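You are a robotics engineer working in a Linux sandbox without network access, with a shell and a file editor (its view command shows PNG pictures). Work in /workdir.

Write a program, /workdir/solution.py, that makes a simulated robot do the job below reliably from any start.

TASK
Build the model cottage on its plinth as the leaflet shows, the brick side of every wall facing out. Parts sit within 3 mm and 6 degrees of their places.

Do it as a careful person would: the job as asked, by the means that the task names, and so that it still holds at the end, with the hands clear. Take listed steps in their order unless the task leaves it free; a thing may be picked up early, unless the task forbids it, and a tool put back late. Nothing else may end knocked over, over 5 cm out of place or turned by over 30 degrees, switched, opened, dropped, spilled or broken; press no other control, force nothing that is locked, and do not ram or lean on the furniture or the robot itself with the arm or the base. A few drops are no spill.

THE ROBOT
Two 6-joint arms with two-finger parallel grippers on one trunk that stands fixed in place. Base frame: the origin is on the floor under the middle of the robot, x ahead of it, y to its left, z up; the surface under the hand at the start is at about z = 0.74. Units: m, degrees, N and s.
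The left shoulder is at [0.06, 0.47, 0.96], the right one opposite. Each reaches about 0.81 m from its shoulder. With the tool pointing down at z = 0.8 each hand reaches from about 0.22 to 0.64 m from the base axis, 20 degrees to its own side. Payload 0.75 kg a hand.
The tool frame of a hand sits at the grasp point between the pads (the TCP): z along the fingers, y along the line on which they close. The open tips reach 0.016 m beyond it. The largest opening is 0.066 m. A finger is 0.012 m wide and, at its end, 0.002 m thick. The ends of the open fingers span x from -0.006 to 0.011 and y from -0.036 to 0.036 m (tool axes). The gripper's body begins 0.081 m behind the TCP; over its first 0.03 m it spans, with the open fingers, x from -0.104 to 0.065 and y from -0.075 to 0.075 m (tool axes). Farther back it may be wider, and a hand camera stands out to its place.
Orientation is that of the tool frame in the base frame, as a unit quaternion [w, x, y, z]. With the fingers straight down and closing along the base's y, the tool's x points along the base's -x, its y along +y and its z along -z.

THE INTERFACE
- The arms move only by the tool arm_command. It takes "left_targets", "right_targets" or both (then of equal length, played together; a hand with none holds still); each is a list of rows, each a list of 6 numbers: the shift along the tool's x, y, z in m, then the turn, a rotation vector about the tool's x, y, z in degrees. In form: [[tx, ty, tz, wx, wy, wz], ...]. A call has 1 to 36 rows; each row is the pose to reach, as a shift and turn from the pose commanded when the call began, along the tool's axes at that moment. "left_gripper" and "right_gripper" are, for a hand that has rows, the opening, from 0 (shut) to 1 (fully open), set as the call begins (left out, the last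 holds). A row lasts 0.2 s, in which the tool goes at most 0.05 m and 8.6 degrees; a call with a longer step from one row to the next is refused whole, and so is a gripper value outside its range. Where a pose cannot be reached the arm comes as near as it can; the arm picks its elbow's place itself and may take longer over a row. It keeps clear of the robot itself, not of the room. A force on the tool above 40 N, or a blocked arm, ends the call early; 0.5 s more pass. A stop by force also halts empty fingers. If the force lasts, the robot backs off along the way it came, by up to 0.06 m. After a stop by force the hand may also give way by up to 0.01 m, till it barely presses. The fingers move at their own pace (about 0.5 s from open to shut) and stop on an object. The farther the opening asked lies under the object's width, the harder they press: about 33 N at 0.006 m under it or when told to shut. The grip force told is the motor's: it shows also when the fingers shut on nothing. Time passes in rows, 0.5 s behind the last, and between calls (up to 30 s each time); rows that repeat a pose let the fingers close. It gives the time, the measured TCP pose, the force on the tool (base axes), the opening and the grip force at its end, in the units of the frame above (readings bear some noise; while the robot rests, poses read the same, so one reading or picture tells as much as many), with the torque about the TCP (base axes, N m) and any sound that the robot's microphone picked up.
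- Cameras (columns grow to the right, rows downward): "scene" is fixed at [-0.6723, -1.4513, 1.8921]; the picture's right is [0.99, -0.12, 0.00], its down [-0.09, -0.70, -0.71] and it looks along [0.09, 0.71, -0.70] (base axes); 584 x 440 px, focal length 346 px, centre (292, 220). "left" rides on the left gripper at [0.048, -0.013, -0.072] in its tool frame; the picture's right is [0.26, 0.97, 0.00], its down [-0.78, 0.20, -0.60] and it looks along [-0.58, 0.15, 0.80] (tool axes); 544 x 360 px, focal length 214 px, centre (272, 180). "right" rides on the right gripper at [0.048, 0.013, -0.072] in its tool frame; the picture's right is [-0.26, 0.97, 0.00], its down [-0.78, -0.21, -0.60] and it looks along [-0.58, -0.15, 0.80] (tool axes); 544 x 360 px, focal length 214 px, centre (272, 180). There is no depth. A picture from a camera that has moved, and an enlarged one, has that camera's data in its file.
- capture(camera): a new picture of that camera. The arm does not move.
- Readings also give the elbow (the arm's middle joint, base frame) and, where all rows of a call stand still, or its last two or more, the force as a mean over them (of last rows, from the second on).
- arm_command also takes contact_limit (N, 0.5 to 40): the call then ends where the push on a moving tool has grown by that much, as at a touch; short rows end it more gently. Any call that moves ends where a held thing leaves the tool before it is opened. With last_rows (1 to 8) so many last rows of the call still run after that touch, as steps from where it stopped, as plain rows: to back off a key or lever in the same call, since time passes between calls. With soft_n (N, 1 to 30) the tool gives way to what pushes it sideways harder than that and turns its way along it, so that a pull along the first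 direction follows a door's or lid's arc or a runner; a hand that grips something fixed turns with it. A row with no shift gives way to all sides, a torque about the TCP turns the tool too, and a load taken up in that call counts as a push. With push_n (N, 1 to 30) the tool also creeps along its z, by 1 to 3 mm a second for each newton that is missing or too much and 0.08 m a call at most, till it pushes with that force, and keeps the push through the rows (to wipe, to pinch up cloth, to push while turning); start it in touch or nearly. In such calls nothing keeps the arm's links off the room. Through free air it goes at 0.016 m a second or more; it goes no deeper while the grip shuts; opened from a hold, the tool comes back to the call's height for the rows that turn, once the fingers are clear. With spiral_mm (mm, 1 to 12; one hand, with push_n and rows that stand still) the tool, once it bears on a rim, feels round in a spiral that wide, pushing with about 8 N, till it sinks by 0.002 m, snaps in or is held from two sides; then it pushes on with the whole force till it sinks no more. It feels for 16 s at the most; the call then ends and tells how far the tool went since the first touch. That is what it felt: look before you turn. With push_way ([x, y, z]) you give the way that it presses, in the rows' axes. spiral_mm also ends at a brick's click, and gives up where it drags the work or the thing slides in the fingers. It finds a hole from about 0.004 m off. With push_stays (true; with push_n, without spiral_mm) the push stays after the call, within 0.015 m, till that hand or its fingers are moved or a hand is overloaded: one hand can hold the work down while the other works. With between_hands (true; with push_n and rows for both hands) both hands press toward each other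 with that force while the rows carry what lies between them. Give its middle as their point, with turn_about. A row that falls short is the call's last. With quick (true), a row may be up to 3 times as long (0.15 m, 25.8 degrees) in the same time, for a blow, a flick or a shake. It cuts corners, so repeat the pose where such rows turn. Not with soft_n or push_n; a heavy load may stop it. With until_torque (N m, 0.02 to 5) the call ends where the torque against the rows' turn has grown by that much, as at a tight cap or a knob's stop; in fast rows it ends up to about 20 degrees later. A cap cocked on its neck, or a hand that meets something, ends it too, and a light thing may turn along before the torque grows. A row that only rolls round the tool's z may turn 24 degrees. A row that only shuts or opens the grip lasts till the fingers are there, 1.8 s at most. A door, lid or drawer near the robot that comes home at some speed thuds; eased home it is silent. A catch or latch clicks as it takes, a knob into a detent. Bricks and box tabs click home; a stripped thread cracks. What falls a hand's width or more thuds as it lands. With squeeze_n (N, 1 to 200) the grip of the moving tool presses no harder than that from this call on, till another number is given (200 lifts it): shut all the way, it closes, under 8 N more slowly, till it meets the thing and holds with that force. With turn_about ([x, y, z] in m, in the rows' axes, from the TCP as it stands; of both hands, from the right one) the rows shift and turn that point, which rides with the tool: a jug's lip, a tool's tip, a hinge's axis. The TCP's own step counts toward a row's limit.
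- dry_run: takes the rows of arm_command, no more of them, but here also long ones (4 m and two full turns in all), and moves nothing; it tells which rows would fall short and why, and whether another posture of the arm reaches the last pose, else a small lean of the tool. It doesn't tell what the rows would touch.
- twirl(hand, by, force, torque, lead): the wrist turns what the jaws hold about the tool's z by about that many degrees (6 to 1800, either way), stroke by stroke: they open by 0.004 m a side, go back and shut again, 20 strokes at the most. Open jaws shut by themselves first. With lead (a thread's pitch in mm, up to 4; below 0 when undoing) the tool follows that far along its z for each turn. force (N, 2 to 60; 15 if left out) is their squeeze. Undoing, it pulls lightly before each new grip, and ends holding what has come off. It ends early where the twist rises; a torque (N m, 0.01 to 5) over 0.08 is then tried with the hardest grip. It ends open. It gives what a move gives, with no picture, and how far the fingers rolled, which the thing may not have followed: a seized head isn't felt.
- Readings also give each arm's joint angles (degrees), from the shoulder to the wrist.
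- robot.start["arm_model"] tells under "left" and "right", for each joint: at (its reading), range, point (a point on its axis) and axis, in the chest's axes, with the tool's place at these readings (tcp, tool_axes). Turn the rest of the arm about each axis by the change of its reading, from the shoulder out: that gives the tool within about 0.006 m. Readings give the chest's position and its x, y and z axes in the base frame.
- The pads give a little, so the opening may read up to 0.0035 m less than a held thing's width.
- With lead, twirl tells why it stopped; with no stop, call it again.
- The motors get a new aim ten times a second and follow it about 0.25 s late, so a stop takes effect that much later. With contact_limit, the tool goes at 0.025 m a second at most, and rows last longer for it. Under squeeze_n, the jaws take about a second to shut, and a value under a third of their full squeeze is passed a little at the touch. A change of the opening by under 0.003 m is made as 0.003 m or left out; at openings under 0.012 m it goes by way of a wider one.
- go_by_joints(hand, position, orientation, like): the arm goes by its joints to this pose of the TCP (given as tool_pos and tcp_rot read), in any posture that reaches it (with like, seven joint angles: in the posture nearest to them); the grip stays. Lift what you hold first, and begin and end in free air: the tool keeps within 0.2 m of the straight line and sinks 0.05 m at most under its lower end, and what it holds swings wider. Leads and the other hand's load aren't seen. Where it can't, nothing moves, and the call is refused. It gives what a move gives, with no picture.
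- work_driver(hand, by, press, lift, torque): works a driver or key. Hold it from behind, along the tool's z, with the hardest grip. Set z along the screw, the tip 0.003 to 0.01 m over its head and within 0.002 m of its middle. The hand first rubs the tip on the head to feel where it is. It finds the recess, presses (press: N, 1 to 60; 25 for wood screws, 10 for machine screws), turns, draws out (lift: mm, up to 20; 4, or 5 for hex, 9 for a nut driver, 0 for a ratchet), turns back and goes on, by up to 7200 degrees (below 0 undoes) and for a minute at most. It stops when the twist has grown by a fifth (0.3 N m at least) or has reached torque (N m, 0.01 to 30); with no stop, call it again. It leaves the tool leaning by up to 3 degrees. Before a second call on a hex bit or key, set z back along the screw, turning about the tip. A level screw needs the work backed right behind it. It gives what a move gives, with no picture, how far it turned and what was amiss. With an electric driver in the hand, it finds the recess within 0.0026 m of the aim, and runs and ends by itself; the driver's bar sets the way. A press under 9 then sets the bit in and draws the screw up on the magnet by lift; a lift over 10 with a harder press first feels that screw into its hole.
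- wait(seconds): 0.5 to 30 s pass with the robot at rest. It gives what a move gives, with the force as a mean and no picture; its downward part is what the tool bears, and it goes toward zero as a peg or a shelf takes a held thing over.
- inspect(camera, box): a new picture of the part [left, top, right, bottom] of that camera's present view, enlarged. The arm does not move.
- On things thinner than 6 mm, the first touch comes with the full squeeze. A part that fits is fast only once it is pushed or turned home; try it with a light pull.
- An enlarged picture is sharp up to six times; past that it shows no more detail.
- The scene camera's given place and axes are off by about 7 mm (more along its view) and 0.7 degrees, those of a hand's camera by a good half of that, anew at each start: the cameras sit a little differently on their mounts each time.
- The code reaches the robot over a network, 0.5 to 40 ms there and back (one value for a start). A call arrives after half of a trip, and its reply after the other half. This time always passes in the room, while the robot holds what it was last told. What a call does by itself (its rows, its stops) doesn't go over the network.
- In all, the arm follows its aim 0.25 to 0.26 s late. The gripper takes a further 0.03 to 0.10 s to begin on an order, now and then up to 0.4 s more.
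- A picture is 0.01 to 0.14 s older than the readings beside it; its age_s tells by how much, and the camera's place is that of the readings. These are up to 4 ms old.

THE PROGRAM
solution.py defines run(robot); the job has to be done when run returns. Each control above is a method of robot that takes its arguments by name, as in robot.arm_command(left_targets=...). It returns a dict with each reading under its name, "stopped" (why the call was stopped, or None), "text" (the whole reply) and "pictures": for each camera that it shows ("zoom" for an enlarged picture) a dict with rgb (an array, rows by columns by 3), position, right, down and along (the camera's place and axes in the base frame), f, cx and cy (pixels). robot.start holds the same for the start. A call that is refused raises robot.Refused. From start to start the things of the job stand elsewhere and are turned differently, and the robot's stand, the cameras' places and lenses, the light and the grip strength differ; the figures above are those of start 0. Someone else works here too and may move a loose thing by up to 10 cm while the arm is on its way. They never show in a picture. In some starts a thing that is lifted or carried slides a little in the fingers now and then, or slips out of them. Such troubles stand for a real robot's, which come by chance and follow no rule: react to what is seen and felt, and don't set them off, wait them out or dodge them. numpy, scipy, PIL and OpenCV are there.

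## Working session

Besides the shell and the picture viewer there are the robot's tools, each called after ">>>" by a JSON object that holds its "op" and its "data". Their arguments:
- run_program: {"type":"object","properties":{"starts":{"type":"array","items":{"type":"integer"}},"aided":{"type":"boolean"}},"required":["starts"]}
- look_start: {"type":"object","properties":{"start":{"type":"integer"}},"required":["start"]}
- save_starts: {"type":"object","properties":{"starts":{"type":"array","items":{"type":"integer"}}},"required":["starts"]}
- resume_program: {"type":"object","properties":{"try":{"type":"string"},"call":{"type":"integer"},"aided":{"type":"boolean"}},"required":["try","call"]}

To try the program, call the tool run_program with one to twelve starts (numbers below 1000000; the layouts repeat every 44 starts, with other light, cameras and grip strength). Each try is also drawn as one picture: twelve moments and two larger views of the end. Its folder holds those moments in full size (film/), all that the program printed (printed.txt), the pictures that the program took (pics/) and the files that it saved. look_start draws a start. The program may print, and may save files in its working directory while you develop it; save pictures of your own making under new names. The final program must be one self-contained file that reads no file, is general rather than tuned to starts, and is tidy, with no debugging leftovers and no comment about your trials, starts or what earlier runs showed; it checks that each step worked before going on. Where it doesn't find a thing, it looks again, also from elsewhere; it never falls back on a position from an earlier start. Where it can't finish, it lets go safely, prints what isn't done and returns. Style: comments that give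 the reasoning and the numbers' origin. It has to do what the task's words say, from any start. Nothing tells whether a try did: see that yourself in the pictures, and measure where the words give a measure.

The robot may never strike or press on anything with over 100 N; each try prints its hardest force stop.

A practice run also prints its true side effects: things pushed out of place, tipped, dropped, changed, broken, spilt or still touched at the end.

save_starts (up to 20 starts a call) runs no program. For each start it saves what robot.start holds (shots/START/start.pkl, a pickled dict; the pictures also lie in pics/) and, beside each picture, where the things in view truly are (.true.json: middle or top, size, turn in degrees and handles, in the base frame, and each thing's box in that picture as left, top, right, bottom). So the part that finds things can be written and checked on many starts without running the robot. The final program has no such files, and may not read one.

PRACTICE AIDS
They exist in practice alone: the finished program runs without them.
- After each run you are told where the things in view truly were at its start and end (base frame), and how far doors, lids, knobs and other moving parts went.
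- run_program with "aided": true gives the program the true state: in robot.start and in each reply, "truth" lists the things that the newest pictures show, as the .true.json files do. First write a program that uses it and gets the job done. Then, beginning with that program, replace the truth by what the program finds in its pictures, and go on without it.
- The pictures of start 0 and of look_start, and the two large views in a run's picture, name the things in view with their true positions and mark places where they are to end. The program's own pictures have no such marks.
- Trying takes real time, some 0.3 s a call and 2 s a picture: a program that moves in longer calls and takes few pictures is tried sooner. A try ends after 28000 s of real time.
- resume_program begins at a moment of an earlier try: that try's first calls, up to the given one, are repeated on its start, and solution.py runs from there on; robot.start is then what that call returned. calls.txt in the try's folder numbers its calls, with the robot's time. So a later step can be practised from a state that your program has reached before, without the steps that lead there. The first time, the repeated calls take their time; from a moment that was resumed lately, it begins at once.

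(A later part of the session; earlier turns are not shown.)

```bash
cd /workdir; cat src/j_look.py src/j_search.py
```

```text
from i_plan import *  # DEV
from g_plinth import *  # DEV
from devlog import *  # DEV

# ----------------------------------------------------------------------------
# Measuring known things with the hands' cameras
# ----------------------------------------------------------------------------
BASES = ("plinth", "wall board", "roof board")
BASE_SLACK = spread((0.05, 0.05, 0.4), (1.5, 1.5, 0.2))     # they slide a little when pressed on
LOOSE_SLACK = spread(2, 2)                                  # of a thing about to be measured
GRIP_SLACK = spread((1.2, 2.5, 1.5), (2.5, 0.8, 2.5))       # tool axes: the pads fix only what they close on
LEAD = 0.06             # in support, that a part needs over its lookalikes; by chance they come out up to 0.03 ahead


def rest_slack(room, name):
    """How far a thing that has been measured and left alone may be from where it is taken to be.
    Built parts stand flat in their holes, but nothing holds the roof along its ridge, and it may tilt the stack."""
    if name in BASES:
        return BASE_SLACK
    if name == "roof":
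        return spread(1, (2.5, 0.7, 0.7))
    pushed = name == "stack" and "roof" in room.built
    return spread((0.4, 0.4, 1.5), (0.6, 0.6, 0.3)) if name in room.built and not pushed else spread(1, 0.7)


def put(room, name, T, base=None):
    room.shapes[name], room.places[name] = SHAPES[kind_of(name)], T
    room.lost.pop(name, None)
    room.bases.pop(name, None)
    if base:
        room.bases[name] = base


def take_away(room, name):
    for known in (room.places, room.bases, room.built, room.doubtful):
        known.pop(name, None)


def lose(room, name):
    room.lost[name] = room.places[name]
    take_away(room, name)


def middle_of(room, name):
    return apply(room.pose_of(name), room.shapes[name].middle)


def neighbours(room, point, without=(), reach=0.1, count=3):
    """The parts at rest that are nearest to a point and the boards under them, as landmarks."""
    away = {name: np.linalg.norm(middle_of(room, name) - point) for name in room.places
            if name in NAMES and name not in without}
    near = [name for name in sorted(away, key=away.get)[:count] if away[name] < reach]
    return near + sorted({room.bases[name] for name in [*near, *without] if name in room.bases})


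def measure(room, views, name, slack, landmarks=(), guess=None):
    """Fits a thing, the hands and some landmarks round it to pictures. A held thing's slack is about the pads."""
    bodies = real(room.bodies(SIDES if any(view.frame in SIDES for view in views) else ()))
    poses, priors, holder = {n: T for n, _, T in bodies}, {}, room.holder(name)
    poses[name] = poses[name] if guess is None else guess
    for other in [*landmarks, name]:
        base = room.bases.get(other)
        priors[other] = Prior(inv(poses.get(base, np.eye(4))) @ poses[other], slack if other == name else rest_slack(room, other), base)
    if holder:
        priors[holder] = Prior(forward(holder, room.arms[holder].q), HAND_SLACK)
        priors[name] = Prior(pose(PAD), slack, holder, inv(poses[name]) @ poses[holder] @ pose(PAD))
    for view in views:
        priors[view.frame] = Prior(view.tool, view.slack)
        poses.setdefault(view.frame, view.tool)
    return Fit(views, poses, priors, {n: shape for n, shape, _ in bodies}, [name, *landmarks]).hunt()


def move_base(room, base, T):
    """Takes a base to lie flat at a pose, and what rests on it to have gone with it."""
    before = room.places[base]
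    room.places[base] = upright(T[0, 3], T[1, 3], before[2, 3], yaw_of(T))
    for name in [name for name in room.bases if room.bases[name] == base]:
        room.places[name] = room.places[base] @ inv(before) @ room.places[name]


def adopt(room, fit, name):
    """Takes over what a fit found for a thing, the hands and the bases. Built parts count as
    being in their places, lest errors add up."""
    for base in set(BASES) & set(fit.priors):
        move_base(room, base, fit.poses[base])
    for side in set(SIDES) & set(fit.priors):
        room.arms[side].bias = fit.poses[side] @ inv(forward(side, room.arms[side].q))
    if room.holder(name):
        room.held[room.holder(name)] = name, inv(fit.poses[room.holder(name)]) @ fit.poses[name]
    elif name not in BASES and name not in room.built:
        room.places[name] = fit.poses[name]


def surround(room, name, by=0.015):
    """The corners of a box round a thing."""
    shape = room.shapes[name]
    return apply(room.pose_of(name), shape.bounds.corners + by * np.sign(shape.bounds.corners - shape.middle))


def recognise(room, views, name, slack, landmarks, guesses=(None,)):
    """The fit of a thing that is about where it is expected, or at one of some guesses; or None.
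    Its `rivals` are the poses of the unlike fits that it does not clearly beat."""
    def rating(fit):
        support, count = fit.support(name)
        return support * count / (count + 10)

    for factor in (1, 3):
        fits = [measure(room, views, name, slack * factor, landmarks, guess) for guess in guesses]
        fit = max(fits, key=rating)
        fit.rivals = [f.poses[name] for f in fits if rating(f) > rating(fit) - LEAD
                      and np.greater(apart(f.poses[name], fit.poses[name]), (4 * MM, 45 * DEG)).any()]
        support, count = fit.support(name)
        note_fit(room, fit, name)  # DEV
        if support > SEEN and count >= 12:
            return fit
    return None


def look(room, sides, name, slack, landmarks=()):
    """Measures a thing with the cameras as they stand; tells whether it was where it is expected."""
    fit = recognise(room, [room.arms[side].picture(surround(room, name)) for side in sides], name, slack, landmarks)
    if fit:
        adopt(room, fit, name)
    return fit is not None


def skin(room, name, near=None, count=40):
    """Some points just off a thing's faces, all over it or on its third nearest to a point, and their normals."""
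    T, patches = room.pose_of(name), room.shapes[name].patches
    if near is not None:
        patches = patches[np.argsort(np.linalg.norm(apply(T, patches[:, :3]) - near, axis=1))[:len(patches) // 3]]
    patches = patches[RANDOM.permutation(len(patches))[:count]]
    return apply(T, patches[:, :3] + 2 * MM * patches[:, 3:6]), patches[:, 3:6] @ T[:3, :3].T


def watch(room, side, groups, others, taken):
    """Brings a camera to where it sees the most of each group (points, normals, weight), and
    from another side than the cameras `taken`."""
    points, normals = (np.concatenate([group[k] for group in groups]) for k in (0, 1))
    middle = groups[0][0].mean(0)
    Q, cameras, free = room.viewpoints(side, points, (0.19, 0.33), others, (8, 60), margin=0.025)
    sight = cameras[:, None, :3, 3] - points
    shown = free * np.sqrt(np.maximum((unit(sight) * normals).sum(2), 0)) / np.linalg.norm(sight, axis=2)
    score = -0.3 * strain(Q) - 0.05 * np.linalg.norm((Q - room.arms[side].q) * EFFORT, axis=1)
    for part, (_, _, weight) in zip(np.split(shown, np.cumsum([len(g[0]) for g in groups]), 1), groups):
        score += weight * np.log(part.mean(1) + 0.02)
    for eye in taken:
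        score += 0.7 * np.log(np.linalg.norm(cross(unit(cameras[:, :3, 3] - middle), unit(eye - middle)), axis=1) + 0.05)
    if not any(room.visit(side, q) for q in Q[np.argsort(-score)[:8]]):
        raise Trouble(f"no place for the {side} hand to watch from")


def top_of(room, name, T):
    return apply(T, EZ * room.shapes[name].corners[:, 2].max())


def observe(room, side, name, slack, guides, point, way=(), move=True, guesses=(None,), limit=0.6 * MM):
    """Measures a part against what it is to meet: the tops of its guides, or else the plinth at a point. The
    hand that handles it looks, and the other one from the side. That one keeps out of the `way` (bodies), and
    goes on to further places while the views disagree or leave a doubt over `limit`. Returns the fit or None."""
    own, watcher = room.arms[side], room.arms[OTHER[side]]
    anchors = {guide: top_of(room, guide, room.places[guide]) for guide in guides} or {"plinth": point}
    near = neighbours(room, point, [name, *guides], 0.12, 3 - len(guides) // 2)
    landmarks = list(dict.fromkeys(["plinth", *guides] + [n for n in near if n in room.built]))
    groups = [(*skin(room, name), 1.0)] + [(*skin(room, n, p, 40 // len(anchors)), 0.7 / len(anchors)) for n, p in anchors.items()]
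    scope = np.concatenate([surround(room, name)] + [points for points, _, _ in groups[1:]])
    groups += [(*skin(room, n, count=25), 0.6 / len(landmarks)) for n in landmarks]
    if name == "roof":
        scope = np.r_[scope, surround(room, "plinth", 0)]
    views, best = [], None
    for _ in range(3):
        if move or views:
            eyes = [(view.tool @ view.mount)[:3, 3] for view in views] or [(own.tool @ own.mount)[:3, 3]]
            views[1:] = [view.kept() for view in views[1:]]
            watch(room, watcher.side, groups, room.bodies([side]) + list(way), eyes)
        views = (views or [own.picture(scope)]) + [watcher.picture(scope)]
        fit = recognise(room, views, name, slack, landmarks, guesses)
        if fit:
            best, doubt = fit, max(fit.doubt(name, *anchor) for anchor in anchors.items())
            note("   doubt", round(doubt / MM, 2), "rivals", len(fit.rivals))  # DEV
            if doubt < limit and fit.weakest(name) > (SEEN + SURE) / 2 and not fit.rivals:
                break
            guesses = [fit.poses[name], *fit.rivals] if len(guesses) > 1 else guesses
    if best:
        adopt(room, best, name)
    return best
from j_look import *  # DEV

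# ----------------------------------------------------------------------------
# Searching for a part that may lie anywhere and anyhow
# ----------------------------------------------------------------------------
# log(red / green), log(green / blue) and log(brightness) of MATERIALS, less those of the table in
# the same picture: medians over close pictures in many lights. They scatter the more, the stronger they are.
PALETTE = np.array([(0, 0, 0), (0.36, 0.36, -0.45), (0.09, -0.03, -0.22), (0.40, 0.31, -0.32), (0.79, 0.31, -0.9),
                    (0.34, 0.11, -1.1), (0.30, 0.38, -0.36), (0.30, 0.24, -0.58), (0.03, -0.15, -0.6),
                    (0.63, 0.33, -0.45), (-0.33, 0.24, -1.25), (0.15, 0.03, -1.9)])
PALETTE_SPREAD = np.c_[0.035 + 0.16 * np.abs(PALETTE[:, :2]) + 0.05 * (PALETTE[:, 2:] < -1.5), np.full(len(PALETTE), 0.55)]
BLOCK = 2       # pixels are judged in blocks of 2 x 2


def colours_of(view):
    log = cv2.resize(view.log, tuple(view.size // BLOCK), interpolation=cv2.INTER_AREA)
    return log.reshape(-1, 3) @ np.array([[1, 0, 1 / 3], [-1, 1, 1 / 3], [0, -1, 1 / 3]])


def table_colour(views):
    """The table fills much of a wide picture, and is the least red thing in it."""
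    colours = [colours_of(view)[view.open[::BLOCK, ::BLOCK].ravel()] for view in views]
    return np.median([np.median(c[c[:, 0] < np.percentile(c[:, 0], 35)], 0) for c in colours], 0)


class Evidence:
    """How much better each material explains each pixel of a view than what is known to be there."""

    def __init__(self, room, view, table):
        self.view, self.camera = view, view.tool @ view.mount
        self.rays, self.size = view.rays(BLOCK).reshape(-1, 3) @ self.camera[:3, :3].T, view.size // BLOCK
        self.free = view.open[::BLOCK, ::BLOCK].ravel()
        self.depth = (TABLE - self.camera[2, 3]) / np.minimum(self.rays[:, 2], -0.1)
        # The table's near edge lies 0.2 m before the middle of the boards; anything may show beyond it.
        self.known = np.zeros((len(self.rays), len(MATERIALS)), np.float32)
        self.known[self.camera[0, 3] + self.rays[:, 0] * self.depth < room.places["outskirts"][0, 3] - 0.18] = 1
        self.known[:, 0] = 1
        off = (((colours_of(view) - table)[:, None] - PALETTE) / PALETTE_SPREAD) ** 2
        self.likely = (1 + off.sum(2) / 4) ** -3.5 / PALETTE_SPREAD.prod(1)      # Student's t
        self.add(real(room.bodies(())))

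    def add(self, bodies):
        for _, shape, T in bodies:
            eye = apply(inv(T), self.camera[:3, 3])
            points = eye + self.rays * self.depth[:, None] @ T[:3, :3]
            near = np.flatnonzero(shape.bounds.entry(eye, points, 0) < 1)
            share = np.min([solid.entry(eye, points[near], 0) for solid in shape.solids], 0)
            self.depth[near] *= share
            self.known[near[share < 1]] = shape.shows
        # The borders of known things are unsure by a block, and deep shade may be anywhere.
        known = cv2.dilate(self.known.reshape(*self.size[::-1], -1), np.ones((3, 3), np.uint8)).reshape(self.known.shape)
        known[:, -1] = np.maximum(known[:, -1], 0.3)
        ground = (known * self.likely).max(1, keepdims=True)
        self.odds = np.clip(np.log((self.likely + 1) / (ground + 1)), -3, 3)

    def read(self, points):
        """The blocks that points lie in, and whether these are in sight."""
        pixels, depth = self.view.project(self.camera, points)
        at = ((pixels + 0.5) / BLOCK).astype(int)
        index = np.clip(at[..., 1] * self.size[0] + at[..., 0], 0, len(self.depth) - 1)
        return index, self.view.inside(pixels, 0) & (depth < self.depth[index] + 4 * MM) & self.free[index]

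    def score(self, patches, T):
        """For each pose of a part: the odds summed over what would be seen of it (square centimetres)."""
        turn = np.swapaxes(T[:, :3, :3], 1, 2)
        points = patches[:, :3] @ turn + T[:, None, :3, 3]
        facing = ((patches[:, 3:6] @ turn) * unit(self.camera[:3, 3] - T[:, None, :3, 3])).sum(2)
        index, seen = self.read(points)
        return (self.odds[index, patches[:, 7].astype(int)] * seen * np.maximum(facing, 0)) @ patches[:, 6] * 1e4


def lookalikes(shape):
    """The turns about its middle that leave a part's bulk as it is; the first is none."""
    size = np.ptp(shape.corners, axis=0)
    turns = [R for R in Rotation.create_group("O").as_matrix().round() if np.allclose(np.abs(R @ size), size, rtol=0.15)]
    turns.sort(key=lambda R: -np.trace(R))
    return pose(shape.middle - np.array(turns) @ shape.middle, turns)


def colour_score(evidence, shape, T):
    patches = shape.patches[:100].copy()
    patches[:, 6] *= shape.patches[:, 6].sum() / patches[:, 6].sum()
    return sum(e.score(patches, T) for e in evidence)


def climb(evidence, shape, T, steps, flips=0.3):
    """Improves each of some poses by trial and error, a share of the trials being lookalikes;
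    none sinks into the table."""
    centre, twins = pose(shape.middle), lookalikes(shape)
    for step in steps:
        tries = T[:, None] @ twins[RANDOM.integers(len(twins), size=(len(T), 12)) * (RANDOM.random((len(T), 12)) < flips)]
        change = RANDOM.normal(size=(len(T), 12, 6)) * spread(20, 7) * step * RANDOM.random((len(T), 12, 1))
        tries = np.concatenate([T[:, None], nudged(tries @ centre, change) @ inv(centre)], 1)
        lowest = (tries[..., 2, :3] @ shape.corners.T).min(-1) + tries[..., 2, 3]
        tries[..., 2, 3] += np.maximum(TABLE - lowest, 0)
        scores = colour_score(evidence, shape, tries.reshape(-1, 4, 4)).reshape(len(T), -1)
        T = tries[np.arange(len(T)), scores.argmax(1)]
    return T, scores.max(1)


def unlike(shape, T, scores, gap, count):
    """The best of some poses that put a part's middle or its bulk farther than `gap` from those of any better one."""
    R = T[:, :3, :3]
    bulk = R * np.ptp(shape.corners, axis=0) / 2 @ np.swapaxes(R, 1, 2)
    marks, distance, chosen = np.c_[R @ shape.middle + T[:, :3, 3], bulk.reshape(-1, 9)], np.full(len(T), np.inf), []
    while len(chosen) < count and distance.max() > gap:
        chosen.append(np.where(distance > gap, scores, -np.inf).argmax())
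        distance = np.minimum(distance, np.linalg.norm(marks - marks[chosen[-1]], axis=1))
    return T[chosen]


def buried(room, shape, T):
    """For each pose, whether a part would lie too far within other things. Shaded wood looks like brick, so
    such poses can score well. A wall in its rack has 28 % of its faces in the slot."""
    points = shape.patches[:40, :3] @ np.swapaxes(T[:, :3, :3], 1, 2) + T[:, None, :3, 3]
    inside = np.zeros(points.shape[:2], bool)
    for solid, P in solids_of(real(room.bodies(()))):
        near = np.linalg.norm(T[:, :3, 3] - apply(P, solid.middle), axis=1) < solid.radius + 2 * shape.bounds.radius
        inside[near] |= solid.outside(apply(inv(P), points[near])) < 0
    return inside.mean(1) > 0.45


def proposals(room, evidence, shape, area):
    """Poses in an area where the colours speak for a part, best first."""
    spots, odds = grid(*area, TABLE + np.arange(0.005, 0.12, 0.008), 0.007), 0
    for e in evidence:
        index, seen = e.read(spots)
        odds = odds + e.odds[:, shape.shows > 0].max(1)[index] * seen
    spots = spots[np.argsort(-odds)[RANDOM.integers(700, size=6000)]]
    T = pose(spots, Rotation.from_quat(RANDOM.normal(size=(6000, 4))).as_matrix()) @ pose(-shape.middle)
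    scores = colour_score(evidence, shape, T)
    for gap, count, steps in ((0.012, 200, (1.5, 1.5, 1, 1)), (0.01, 50, (1, 1, 0.7, 0.7, 0.5, 0.5)),
                              (0.008, 10, np.geomspace(0.6, 0.15, 15))):
        T, scores = climb(evidence, shape, unlike(shape, T, scores - 1e3 * buried(room, shape, T), gap, count), steps)
    return unlike(shape, T, scores - 1e3 * buried(room, shape, T), 0.008, 4)


def tour(room, side, postures):
    """Takes an arm to each of some postures that it can get to, the nearest first."""
    postures = list(postures)
    while postures:
        if room.visit(side, postures.pop(int(np.argmin(np.abs(postures - room.arms[side].q).max(1))))):
            yield room.arms[side]


def gather(room, points, count, scope=None, taken=()):
    """Pictures of `scope` from so many places that, with the views `taken`, see each of some points from unlike sides."""
    free = [side for side in SIDES if side not in room.held]
    options = [room.viewpoints(side, points, (0.22, 0.5), room.bodies(()), (25, 90), margin=0.025) for side in free]
    sides = np.repeat(free, [len(Q) for Q, _, _ in options])
    Q, cameras, seen = (np.concatenate(each) for each in zip(*options))
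    sights = cameras[:, None, :3, 3] - points
    worth = seen / np.linalg.norm(sights, axis=2) * np.exp(-0.2 * strain(Q))[:, None]
    sights, novelty, times, chosen = unit(sights), np.ones(seen.shape), np.zeros(len(points)), []
    for view in taken:
        novelty = np.minimum(novelty, np.linalg.norm(sights - unit((view.tool @ view.mount)[:3, 3] - points), axis=2) / (45 * DEG))
    for _ in range(min(count, len(Q))):
        k = (worth * novelty / (1 + times)).sum(1).argmax()
        novelty = np.where(seen[k], np.minimum(novelty, np.linalg.norm(sights - sights[k], axis=2) / (45 * DEG)), novelty)
        times, chosen = times + seen[k], chosen + [k]
    views = []
    for side in SIDES:
        if side in sides[chosen]:
            room.visit(OTHER[side], HOME[OTHER[side]])
            views += [arm.picture(points if scope is None else scope).kept()
                      for arm in tour(room, side, Q[chosen][sides[chosen] == side])]
    if not views:
        raise Trouble("no place to look from")
    return views


def align(room, views, point):
    """Corrects the poses that pictures were taken from by the known things in them."""
    near = [name for name in neighbours(room, point, (), 0.25, 5) if name not in BASES]
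    fit = measure(room, views, "plinth", BASE_SLACK, [name for name in BASES[1:] if name in room.places] + near)
    adopt(room, fit, "plinth")
    for view in views:
        view.tool, view.slack = fit.poses[view.frame], HAND_SLACK / 3
    return views


def likeliest(room, views, evidence, name, guesses):
    """Of some poses that differ in which way round a part is, the one that its edges and colours
    speak for the most, and its lead over the next; None if its edges are not there at all."""
    shape, found = SHAPES[kind_of(name)], []
    guesses, scores = climb(evidence, shape, guesses, np.geomspace(0.5, 0.15, 8), flips=0)
    for T in guesses[np.argsort(-scores)[:4]]:
        trial = room.imagined()
        put(trial, name, T)
        fit = measure(trial, views, name, spread(3, 2.5))
        support, colour = fit.support(name)[0], colour_score(evidence, shape, fit.poses[name][None])[0]
        found.append((support + 0.2 * colour / max(scores.max(), 1e-9), colour, fit))
        if len(found) == 1 and support < 0.8 * SEEN:
            break
    found.sort(key=lambda f: -f[0])
    rating, colour, fit = found[0]
    support, count = fit.support(name)
    note("  likeliest", name, fit.poses[name][:3, 3], count, [f"{f[2].support(name)[0]:.2f}/{f[1]:.0f}" for f in found])  # DEV
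    note_views(fit)  # DEV
    if support > SEEN and count >= 30 and colour > 0 and not buried(room, shape, fit.poses[name][None])[0]:
        return fit.poses[name], rating - max([f[0] for f in found[1:]], default=0)
    return None, 0


def confirm(room, name, T, turns, table):
    """Takes close pictures of a find from three sides, and from more while they leave open which
    way round it is; the part's pose, or None."""
    views, trial = [], room.imagined()
    for _ in range(2):
        put(trial, name, T)
        views += gather(trial, skin(trial, name, count=60)[0], 3, surround(trial, name, 0.025), views)
        T, lead = likeliest(room, views, [Evidence(room, view, table) for view in views], name, T @ turns)
        if T is None or lead > 2 * LEAD or len(part_of(name).turns) > 1:
            break
    return T


def search(room, names, middle, reach, hints):
    """Looks for some like parts within `reach` of a spot on the table, first upright at the poses
    `hints`. Tells whether all have been found."""
    shape, views = SHAPES[kind_of(names[0])], []
    area, twins = middle[:2, None] + [-reach, reach], lookalikes(shape)

    def missing():
        return [name for name in names if name not in room.places]

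    def identify(guess, turns):
        name = missing()[0]
        T = likeliest(room, views, evidence, name, guess @ turns)[0]
        T = None if T is None else confirm(room, name, T, turns, table)
        if T is not None:
            put(room, name, T)
            for each in evidence:
                each.add([(name, shape, T)])
        return T is not None

    def unlike_any(T, spots):
        return all(np.linalg.norm(apply(T, shape.middle) - spot) > 0.012 for spot in spots)

    for count in (6, 4):
        points = grid(*area, TABLE + 0.03, reach / 5.5)
        views += align(room, gather(room, points, count, taken=views), points.mean(0))
        table, misses = table_colour(views), []
        evidence = [Evidence(room, view, table) for view in views]
        for T in hints:
            if (missing() and unlike_any(T, [middle_of(room, name) for name in NAMES if name in room.places])
                    and colour_score(evidence, shape, T @ twins).max() > 0):
                identify(T, twins[twins[:, 2, 2] > 0.9])
        while missing() and len(misses) < 3:
            fresh = [T for T in proposals(room, evidence, shape, area) if unlike_any(T, misses)]
            if not fresh:
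                break
            if not identify(fresh[0], twins):
                misses.append(apply(fresh[0], shape.middle))
        if not missing():
            return True
    return False
```

```bash
cd /workdir; cat src/i_plan.py src/f_arm.py
```

```text
from h_room import *  # DEV

# ----------------------------------------------------------------------------
# Choosing grasps. An arm reaches the far parts only with its hand tilted, and some not
# in any grasp that it could also build them in with; these change hands in the air.
# ----------------------------------------------------------------------------
PAD = np.array([2, 0, 10]) * MM     # where the pads hold a thing: 6 mm short of the tips (tool axes)
BACK = pose((0, 0, -0.05))          # from a grasp to where the fingers are clear of the thing
ROOMY, TIGHT = 18 * MM, 9 * MM      # how much wider than a thing the fingers open
BARELY = 12                         # the cost of what can only just be done; an easy move costs under 1
HOVER = 18 * MM                     # a part waits so high over its hole, and is lifted so far out of one


class Part:
    """A kind of part. width: between the pads; entry: how far it slides into its place; turns: how
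    many ways round it fits; contacts: where the pads may hold it, with the cost of each place."""

    def __init__(self, kind, width, entry, turns, closings, contacts, step=15):
        self.shape, self.width, self.entry = SHAPES[kind], width * MM, entry * MM
        self.turns = pose(R=about(2, np.arange(turns) * 2 * np.pi / turns))
        self.closings, self.contacts, self.step = closings, contacts, step

    def grasps(self):
        """Poses of the tool in the part's axes, every `step` degrees round each contact, and their costs."""
        rows = np.array(list(itertools.product(range(len(self.contacts)), self.closings, np.arange(0, 360, self.step))))
        contact = np.array(self.contacts, float)[rows[:, 0].astype(int)]
        R = about(2, rows[:, 1] * DEG) @ about(1, rows[:, 2] * DEG)
        G = pose(contact[:, :3] * MM - R @ PAD, R)
        body = solids_of([(None, self.shape, np.eye(4))])

        def gaps(opening, tools):
            return clearance(solids_of([(None, hand_shape(side, opening_of(opening)), tools) for side in SIDES]), body, 0.01)

        fits = (gaps(self.width + 4 * MM, G) > 0) & (gaps(self.width + ROOMY, G) > 4 * MM) & (gaps(0, G @ BACK) > 8 * MM)
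        return G[fits], contact[fits, 3]


SQUARE, FLAT, ROUND = (0, 90, 180, 270), (0, 180), range(0, 360, 30)
WALL_CONTACTS = [(x, 0, 63, abs(x) / 100) for x in range(-48, 49, 6)] + [(x, 0, 14, 0.5) for x in (-46, 22, 46)]
PARTS = {
    "pier": Part("pier", 23.3, 15, 1, SQUARE, [(0, 0, z, cost) for z, cost in ((65, 0.6), (61, 0), (48, 0.1), (30, 0.3), (10, 0.5))], 9),
    "doorway wall": Part("doorway wall", 6.5, 72, 1, FLAT, WALL_CONTACTS, 7.5),
    "weathered wall": Part("weathered wall", 6.5, 72, 1, FLAT, WALL_CONTACTS, 7.5),
    "gable": Part("gable", 6.5, 72, 1, FLAT, [(0, 0, 104, 0), (-18, 0, 90, 0.1), (18, 0, 90, 0.1), (-34, 0, 78, 0.3),
                                              (34, 0, 78, 0.3), (-24, 0, 14, 0.5), (24, 0, 14, 0.5)]),
    "door": Part("door", 5.3, 10, 1, FLAT, [(0, 0, 47, 0), (0, 0, 2, 1)], 7.5),
    "stack": Part("stack", 21.5, 16, 4, SQUARE, [(0, 0, z, cost) for z, cost in ((141, 0), (115, 0), (80, 0.2), (30, 0.5))]),
    "lamp post": Part("lamp post", 14.5, 15, 12, ROUND, [(0, 0, 66, 0), (0, 0, 6, 1)]),
    "pot": Part("pot", 17.5, 10, 12, ROUND, [(0, 0, 13, 0)]),
    "roof": Part("roof", 10, 46, 1, FLAT, [(x, 0, 67.5, abs(x) / 40) for x in (-8, -25, -45, -70, 70)])}


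def kind_of(name):
    return name if name in SHAPES else next(kind for kind in SHAPES if kind in name)


def part_of(name):
    return PARTS[kind_of(name)]


def posture_costs(room, side, tools, others, width, load=None):
    """The cost of taking an arm through each row of tool poses; infinite where it cannot. What can only
    just be done is a last resort; it also keeps a plan alive when a closer look changes things a little."""
    Q = inverse(side, tools)
    able = allowed(Q, 2.5 * DEG).all(1)
    Q, costs = Q[able], np.full(len(tools), np.inf)
    if len(Q):
        gaps = room.gaps(side, Q.reshape(-1, 6), others, width, load, cap=0.012).reshape(len(Q), -1).min(1)
        barely = (gaps < 1.5 * MM) | ~allowed(Q).all(1)
        costs[able] = np.where(gaps > 0, 2 * strain(Q).max(1) + 3 * (1 - gaps / 0.012) ** 3 + BARELY * barely, np.inf)
    return costs


def approach_costs(room, side, tools, others, width):
    """The costs of bringing the open fingers to tool poses, or away from them, and the openings."""
    way = tools[:, None] @ pose(BACK[:3, 3] * np.array([0, 0.3, 0.65, 1])[:, None])
    costs = np.array([posture_costs(room, side, way, others, width + extra) + penalty
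                      for extra, penalty in ((ROOMY, 0), (TIGHT, 0.6))])
    return costs.min(0), width + np.where(costs.argmin(0), TIGHT, ROOMY)


def rise_costs(room, side, tools, others, width, heights):
    """The costs of taking the closed hand straight up or down between two heights over tool poses."""
    way = np.stack([shifted(tools, EZ * z) for z in np.linspace(*heights, 4)], 1)
    return posture_costs(room, side, way, others, width)


def lift_height(room, name):
    """Enough to draw a part out of its place on the plinth, out of its rack, or from behind a rail."""
    entry = part_of(name).entry
    return (entry if room.bases.get(name) == "plinth" else min(entry, 22 * MM)) + HOVER


def pick_costs(room, name):
    """For each arm and grasp. A part that another one lies on had better wait."""
    part, others, lift = part_of(name), room.bodies((), [name]), lift_height(room, name)
    tools = room.places[name] @ part.grasps[0]
    loose = [body for body in others if body[0] in NAMES and body[0] not in room.bases]
    rising = solids_of([(name, part.shape, shifted(room.places[name], np.outer([0.012, 0.025], EZ)))])
    covered = bool(loose) and clearance(rising, solids_of(loose), 0.01).min() <= 0
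    return np.array([4 * covered + part.grasps[1] + approach_costs(room, side, tools, others, part.width)[0] +
                     0.5 * rise_costs(room, side, tools, others, part.width, (0, lift)) for side in SIDES])


def place_costs(room, name, target, side, grasps):
    """For each grasp: the cost of building a part in, the best way round for the part, and how far
    short of its seat it is let go. Between the gables a tilted hand may have no room to see a
    wall all the way down; well into its grooves, that slides home by itself."""
    part, others = part_of(name), room.bodies((), [name])
    tools = ((target @ part.turns)[:, None] @ grasps).reshape(-1, 4, 4)
    shorts = np.array([0, 8, 16, 24, 32, 40, 48] if part.entry > 0.05 else [0]) * MM
    costs = []
    for short in shorts:
        # Pushing along the fingers keeps a part from turning in them; nor is it turned round without need.
        cost = 1.5 * (1 + tools[:, 2, 2]) + (short > 0) + short / 0.015 + 0.4 * (np.arange(len(tools)) >= len(grasps))
        cost += 0.5 * rise_costs(room, side, tools, others, part.width, (short, part.entry + HOVER))
        able = np.isfinite(cost)
        cost[able] += approach_costs(room, side, shifted(tools[able], EZ * short), others, part.width)[0]
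        costs.append(cost)
        if cost.min() < 1.5 and len(grasps) > 1:
            break
    costs = np.reshape(costs, (-1, len(grasps)))
    short, turn = np.divmod(costs.argmin(0), len(part.turns))
    return costs.min(0), part.turns[turn], shorts[short]


@functools.lru_cache(maxsize=None)
def meeting_postures(side):
    """Easy postures that put a hand between the shoulders, well over the kit."""
    n = 30000
    Q = inverse(side, pose(RANDOM.uniform((0.28, -0.08, 1.0), (0.44, 0.08, 1.16), (n, 3)),
                           Rotation.from_quat(RANDOM.normal(size=(n, 4))).as_matrix()))
    Q = Q[allowed(Q)]
    return Q[np.argsort(strain(Q))[:3000]]


def meeting(room, name, giver, grasp, take):
    """The giver's posture for handing a thing over, or None."""
    part, taker, others = part_of(name), OTHER[giver], room.bodies((), [name])
    Q = meeting_postures(giver)
    tools = {giver: forward(giver, Q)}
    tools[taker] = tools[giver] @ inv(grasp) @ take
    costs = np.zeros(len(Q))
    for side in SIDES:
        for T in (tools[side], tools[side] @ BACK):
            P = inverse(side, T)
            costs += np.where(allowed(P), strain(P) + 0.1 * (P[:, 3] ** 2), np.inf)
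    for i in np.argsort(costs)[:min(8, np.isfinite(costs).sum())]:
        postures = {side: inverse(side, np.array([tools[side][i], tools[side][i] @ BACK])) for side in SIDES}
        forearm = {side: room.links(side, postures[side][0], part.width)[1:] for side in SIDES}
        if all(room.gaps(side, postures[side], others + forearm[OTHER[side]], part.width + ROOMY,
                         (part.shape, inv(grasp)) if side == giver else None, cap=0.03).min() >= 0.03 for side in SIDES):
            return Q[i]
    return None


HANDOVER_COST = 5


def handover_costs(giver, grasps, takes, width, besides, limit):
    """The cost for each grasp of the giver and each of the taker, with what the pair costs
    `besides`; infinite where the open hands come within 7 mm. The pairs are tried in the order
    of their promise, as long as they may beat `limit`, a function of the costs so far."""
    mine, theirs = (hand_shape(side, opening_of(width + TIGHT + 3 * MM)) for side in (giver, OTHER[giver]))
    between = inv(grasps)[:, None] @ takes
    facing, pads = between[..., 2, 2], np.linalg.norm(between[..., :3, :3] @ PAD + between[..., :3, 3] - PAD, axis=2)
    least = np.where((facing < 0.55) & (pads > 0.02), besides + HANDOVER_COST + 0.5 * (facing + 0.4) ** 2, np.inf)
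    costs, order = np.full(least.shape, np.inf), cheapest(least, 30000)
    for first in range(0, len(order), 1000):
        pairs = tuple(order[first:first + 1000].T)
        if least[pairs][0] >= limit(costs):
            break
        gaps = clearance(solids_of([(None, theirs, between[pairs])]), solids_of([(None, mine, np.eye(4))]), 0.02)
        costs[pairs] = np.where(gaps > 7 * MM, least[pairs] + 4 * (1 - gaps / 0.02) ** 2, np.inf)
    return costs


def cheapest(costs, count):
    """The indices of the least of some costs, without the infinite ones."""
    order = np.argsort(costs, axis=None)[:min(count, np.isfinite(costs).sum())]
    return order if costs.ndim == 1 else np.transpose(np.unravel_index(order, costs.shape))


def handover_series(room, name, starts, ends, limit):
    """The cheapest series [(side, grasp)] with up to three changes of hands that costs less than
    `limit`, or None. starts: side -> (grasps, costs); ends: side -> costs of the part's grasps."""
    part, found, limit = part_of(name), None, min(limit, 50.0)
    grasps = part.grasps[0]
    between = grasps[np.isclose(np.sin(4 * np.arccos(np.clip(grasps[:, 2, 2], -1, 1))), 0)]     # every 45 degrees
    # A front: the hand that has the part, its possible grasps, their costs and the series that lead there.
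    fronts = [(side, G, costs, [[(side, grasp)] for grasp in G]) for side, (G, costs) in starts.items()]
    for _ in range(3):
        for giver, G, costs, series in fronts:
            taker = OTHER[giver]
            total = handover_costs(giver, G, grasps, part.width, costs[:, None] + ends[taker],
                                   lambda c: min(limit, np.partition(c, 9, axis=None)[9]))
            for i, k in cheapest(total, 30):
                whole = series[i] + [(taker, grasps[k])]
                if total[i, k] < limit and all(meeting(room, name, side, grasp, take) is not None
                                               for (side, grasp), (_, take) in zip(whole, whole[1:])):
                    limit, found = total[i, k], whole
        bound, onward = limit - HANDOVER_COST - min(end.min() for end in ends.values()), []
        for giver, G, costs, series in fronts:
            total = handover_costs(giver, G, between, part.width, costs[:, None], lambda c: bound)
            onward.append((OTHER[giver], between, total.min(0),
                           [series[i] + [(OTHER[giver], grasp)] for i, grasp in zip(total.argmin(0), between)]))
        fronts = onward
    return found


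def plan(room, names, sites):
    """Which of some like parts goes to the first of their sites, and by what series of grasps; or None.
    After troubles the costs are blurred, so that another way gets its turn."""
    grasps = part_of(names[0]).grasps[0]

    def blurred(costs):
        return costs + RANDOM.exponential(0.5 * room.setbacks, costs.shape)

    ends = [blurred(np.array([place_costs(room, names[0], room.places["plinth"] @ site, side, grasps)[0] for side in SIDES]))
            for site in sites]
    for side, (name, grasp) in room.held.items():
        direct = place_costs(room, name, room.places["plinth"] @ sites[0], side, inv(grasp)[None])[0][0]
        series = handover_series(room, name, {side: (inv(grasp)[None], np.zeros(1))}, dict(zip(SIDES, ends[0])), direct)
        return (name, series or [(side, inv(grasp))]) if series or np.isfinite(direct) else None
    picks = [blurred(pick_costs(room, name)) for name in names]
    # Each site should get a part that needs no change of hands, and the first one a part that can be had now.
    guess = np.array([[min((pick + end).min(), pick.min() + end.min() + HANDOVER_COST + 2, 100 if k == 0 else 30)
                       for k, end in enumerate(ends)] for pick in picks])
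    orders = sorted(itertools.permutations(range(len(names))), key=lambda order: guess[order, range(len(order))].sum())
    for i in dict.fromkeys(order[0] for order in orders):
        direct = picks[i] + ends[0]
        series = handover_series(room, names[i], {side: (grasps, costs) for side, costs in zip(SIDES, picks[i])},
                                 dict(zip(SIDES, ends[0])), direct.min())
        series = series or [(SIDES[arm], grasps[k]) for arm, k in cheapest(direct, 1)]
        if series:
            return names[i], series
    return None
from c_robot import *  # DEV
from d_fit import *  # DEV
from e_kinematics import *  # DEV
from devlog import *  # DEV

# A joint sags in step with the lever of the weight that it bears (per metre), and stops short of its
# aim by its friction, which at the shoulder also grows with that lever. The figures come from moving
# the joints to and fro all over the reach; they leave a scatter of 0.5 mm a move.
SAG = np.array([0, 2.46, 1.19, 3.87, 2.51, 0]) * DEG
FRICTION = np.array([0.14, 0.56, 0.52, 0.18, 0.30, 0.18]) * DEG
LOAD_FRICTION = np.array([0, 1.14, 0, 0, 0, 0]) * DEG
SWING = np.array([0.08, 0, 0.12, 0.2, 0.2, 0.7]) * DEG     # each moves a held part by about 0.8 mm
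FULL_OPENING = 0.066
PICTURE = np.array([544, 360])


def opening_of(width):
    return int(round(width / MM))


def camera_of(picture):
    U, _, V = np.linalg.svd(np.stack([picture["right"], picture["down"], picture["along"]], 1))
    return pose(picture["position"], U @ V)


class Arm:
    """One arm. `q` and `tool` are its true angles and pose: the readings plus the offsets found.
    `bias` is what the last look showed to be left of the error; it holds near that place only."""

    def __init__(self, robot, side):
        self.robot, self.side = robot, side
        self.offsets, self.bias = np.zeros(6), np.eye(4)
        self.take(robot.start)
        self.guess_aim()
        picture = robot.start["pictures"][side]
        self.f = picture["f"]
        self.told_mount = self.mount = inv(forward(side, self.reading)) @ camera_of(picture)

    @property
    def q(self):
        return self.reading + self.offsets

    @property
    def tool(self):
        return self.bias @ forward(self.side, self.q)

    def take(self, reply):
        self.reading = read_joints(self.side, reply)
        self.width = reply[self.side + "_width"]
        self.force = np.array(reply[self.side + "_ft_force"])

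    def play(self, q):
        """The joints' sag and friction in a posture."""
        tool, axes, points = chain(self.side, q)
        levers = cross(apply(tool, (0, 0, -0.1)) - points, axes)[:, 2]       # of the hand,
        levers[1] += 0.5 * cross(points[2] - points[1], axes[1])[2]         # and of the elbow at half its weight
        return SAG * levers, FRICTION + LOAD_FRICTION * np.abs(levers)

    def guess_aim(self):
        """Rows count from the motors' aim, which is not told: not at the start, nor after a stop."""
        self.aim, self.free_moves = self.reading - self.play(self.reading)[0], 0

    def aims(self, path, stride):
        """Aims that take the joints through `path`, each leading by its friction the way it turns."""
        here, aims, lead = self.reading, [self.aim], np.zeros(6)
        for goal in np.asarray(path) - self.offsets:
            way = goal - here
            if (lead * way < -0.1 * DEG).any():     # the motors lag, and would cut the corner
                aims += aims[-1:] * 2
            lead = np.sign(way) * (np.abs(way) > 0.05 * DEG)
            distance, angle = apart(*(forward(self.side, here + way * np.arange(k, k + 8)[:, None] / 8)
                                      for k in (0, 1)))
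            rows = 8 * max(distance.max() / stride, angle.max() / min(7.5 * DEG, 200 * DEG * stride))
            for share in np.linspace(0, 1, int(rows) + 2):      # the first only takes up the friction
                sag, friction = self.play(here + share * way)
                aim = here + share * way - sag + lead * friction
                if np.abs(aim - aims[-1]).max() > 1e-5:
                    aims.append(aim)
            here = goal
        return aims[1:] or aims

    def send(self, aims, **options):
        """Plays aims in calls of 36 rows; returns why the arm was stopped, if it was. Turning
        back through the shoulder's friction may alone be more than a row can go."""
        before = np.array([self.aim, *aims[:-1]])
        distance, angle = apart(forward(self.side, before), forward(self.side, np.array(aims)))
        aims = [a + (b - a) * k / n for a, b, n in zip(before, aims, np.maximum(distance / 0.046, angle / (8 * DEG)).astype(int) + 1)
                for k in range(1, n + 1)]
        for first in range(0, len(aims), 36):
            batch = aims[first:first + 36]
            local = inv(forward(self.side, self.aim)) @ forward(self.side, np.array(batch))
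            rows = np.c_[local[:, :3, 3], rotvec(local[:, :3, :3]) / DEG]
            reply = self.robot.arm_command(**{self.side + "_targets": rows.tolist()}, **options)
            self.take(reply)
            self.aim = batch[-1]
            if reply["stopped"]:
                self.guess_aim()
                return reply["stopped"]
        return None

    def follow(self, path, stride=0.03, touching=False, **options):
        """Goes through the true joint angles of `path`, `stride` metres a row at most. In free air,
        what the turning joints leave undone tells how far the aim is misjudged; that is averaged."""
        turning = np.ptp([self.q, *path], axis=0) > 0.2 * DEG
        stopped = self.send(self.aims(path, stride), **options)
        note_move(self, path, touching, stopped)  # DEV
        if not stopped and not touching:
            self.free_moves += 1
            self.aim = self.aim + turning * (self.q - path[-1]) * max(0.3, 1 / self.free_moves)
        return stopped

    def jiggle(self, goal, size=1.0):
        """Presses on toward a posture with the shoulder while the other joints swing through their
        friction, which otherwise keeps a chamfer from guiding the hand."""
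        goal = goal - self.offsets
        sag, friction = self.play(goal)
        leads = hadamard(8)[:, [1, 0, 2, 3, 5, 6]] * (friction + size * SWING)
        return self.send(list(np.repeat(np.r_[leads, [leads.mean(0)]], 2, 0) + goal - sag))

    def grip(self, opening, squeeze=200):
        return self.send([self.aim] * 2, squeeze_n=squeeze,
                         **{self.side + "_gripper": float(np.clip(opening / FULL_OPENING, 0, 1))})

    def picture(self, points=None):
        """A new picture; with `points`, enlarged so that it just holds them (six times at most)."""
        if points is None:
            picture = self.robot.capture(camera=self.side)["pictures"][self.side]
        else:
            local = apply(inv(self.tool @ self.mount), points)
            pixels = np.clip(local[:, :2] / np.maximum(local[:, 2:], 0.02) * self.f + PICTURE / 2, 0, PICTURE)
            size = PICTURE * np.clip((np.ptp(pixels, axis=0) / PICTURE).max() * 1.1, 1 / 6, 1)
            corner = np.clip((pixels.min(0) + pixels.max(0) - size) / 2, 0, PICTURE - size)
            box = [int(round(v)) for v in np.r_[corner, corner + size]]
            picture = self.robot.inspect(camera=self.side, box=box)["pictures"]["zoom"]
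        # The arm creeps at rest; the picture tells where it is now.
        now = change_to(forward(self.side, self.reading), camera_of(picture) @ inv(self.told_mount))
        J = joint_jacobian(self.side, self.reading) / spread(0.01, 0.1)[:, None]
        self.reading = self.reading + np.linalg.solve(J.T @ J + np.eye(6) / (0.1 * DEG) ** 2,
                                                      J.T @ (now / spread(0.01, 0.1)))
        return View(picture, self.side, forward(self.side, self.q), self.mount, hand_shape(self.side, opening_of(self.width)))


def calibrate(arms, sightings, plinth):
    """Finds the joints' offsets, the cameras' mounts and the plinth's place that explain all
    sightings: (side, readings, plinth in the camera's axes, covariance). Returns the plinth's
    pose and each sighting's misfit in standard deviations."""
    scale = np.r_[np.tile(np.r_[np.full(6, 3 * DEG), spread(0.5, 4)], 2), 0.1, 0.1, 1]
    sides = np.array([SIDES.index(s[0]) for s in sightings])
    readings, seen = (np.array([s[k] for s in sightings]) for k in (1, 2))
    # Offsets and mounts explain the hand's pose to about 0.2 degree and 0.6 mm.
    whiten = np.array([np.linalg.inv(np.linalg.cholesky(s[3] + np.diag(spread(0.2, 0.6) ** 2))) for s in sightings])

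    def unpack(x):
        x = x * scale
        found = [(x[12 * i:12 * i + 6], nudged(arms[side].told_mount, x[12 * i + 6:12 * i + 12]))
                 for i, side in enumerate(SIDES)]
        return found, upright(plinth[0, 3] + x[24], plinth[1, 3] + x[25], plinth[2, 3], yaw_of(plinth) + x[26])

    def misfit(x):
        found, place = unpack(x)
        cameras = np.zeros_like(seen)
        for i, (offsets, mount) in enumerate(found):
            cameras[sides == i] = forward(SIDES[i], readings[sides == i] + offsets) @ mount
        return np.r_[(whiten @ change_to(place, cameras @ seen)[:, :, None]).ravel(), x]

    rough = least_squares(misfit, np.zeros(27), max_nfev=6)
    result = least_squares(misfit, rough.x, loss="soft_l1", f_scale=2.0, max_nfev=15)
    found, place = unpack(result.x)
    for side, (offsets, mount) in zip(SIDES, found):
        arms[side].offsets, arms[side].mount = offsets, mount
    return place, np.sqrt((result.fun[:-27].reshape(-1, 6) ** 2).mean(1))
```

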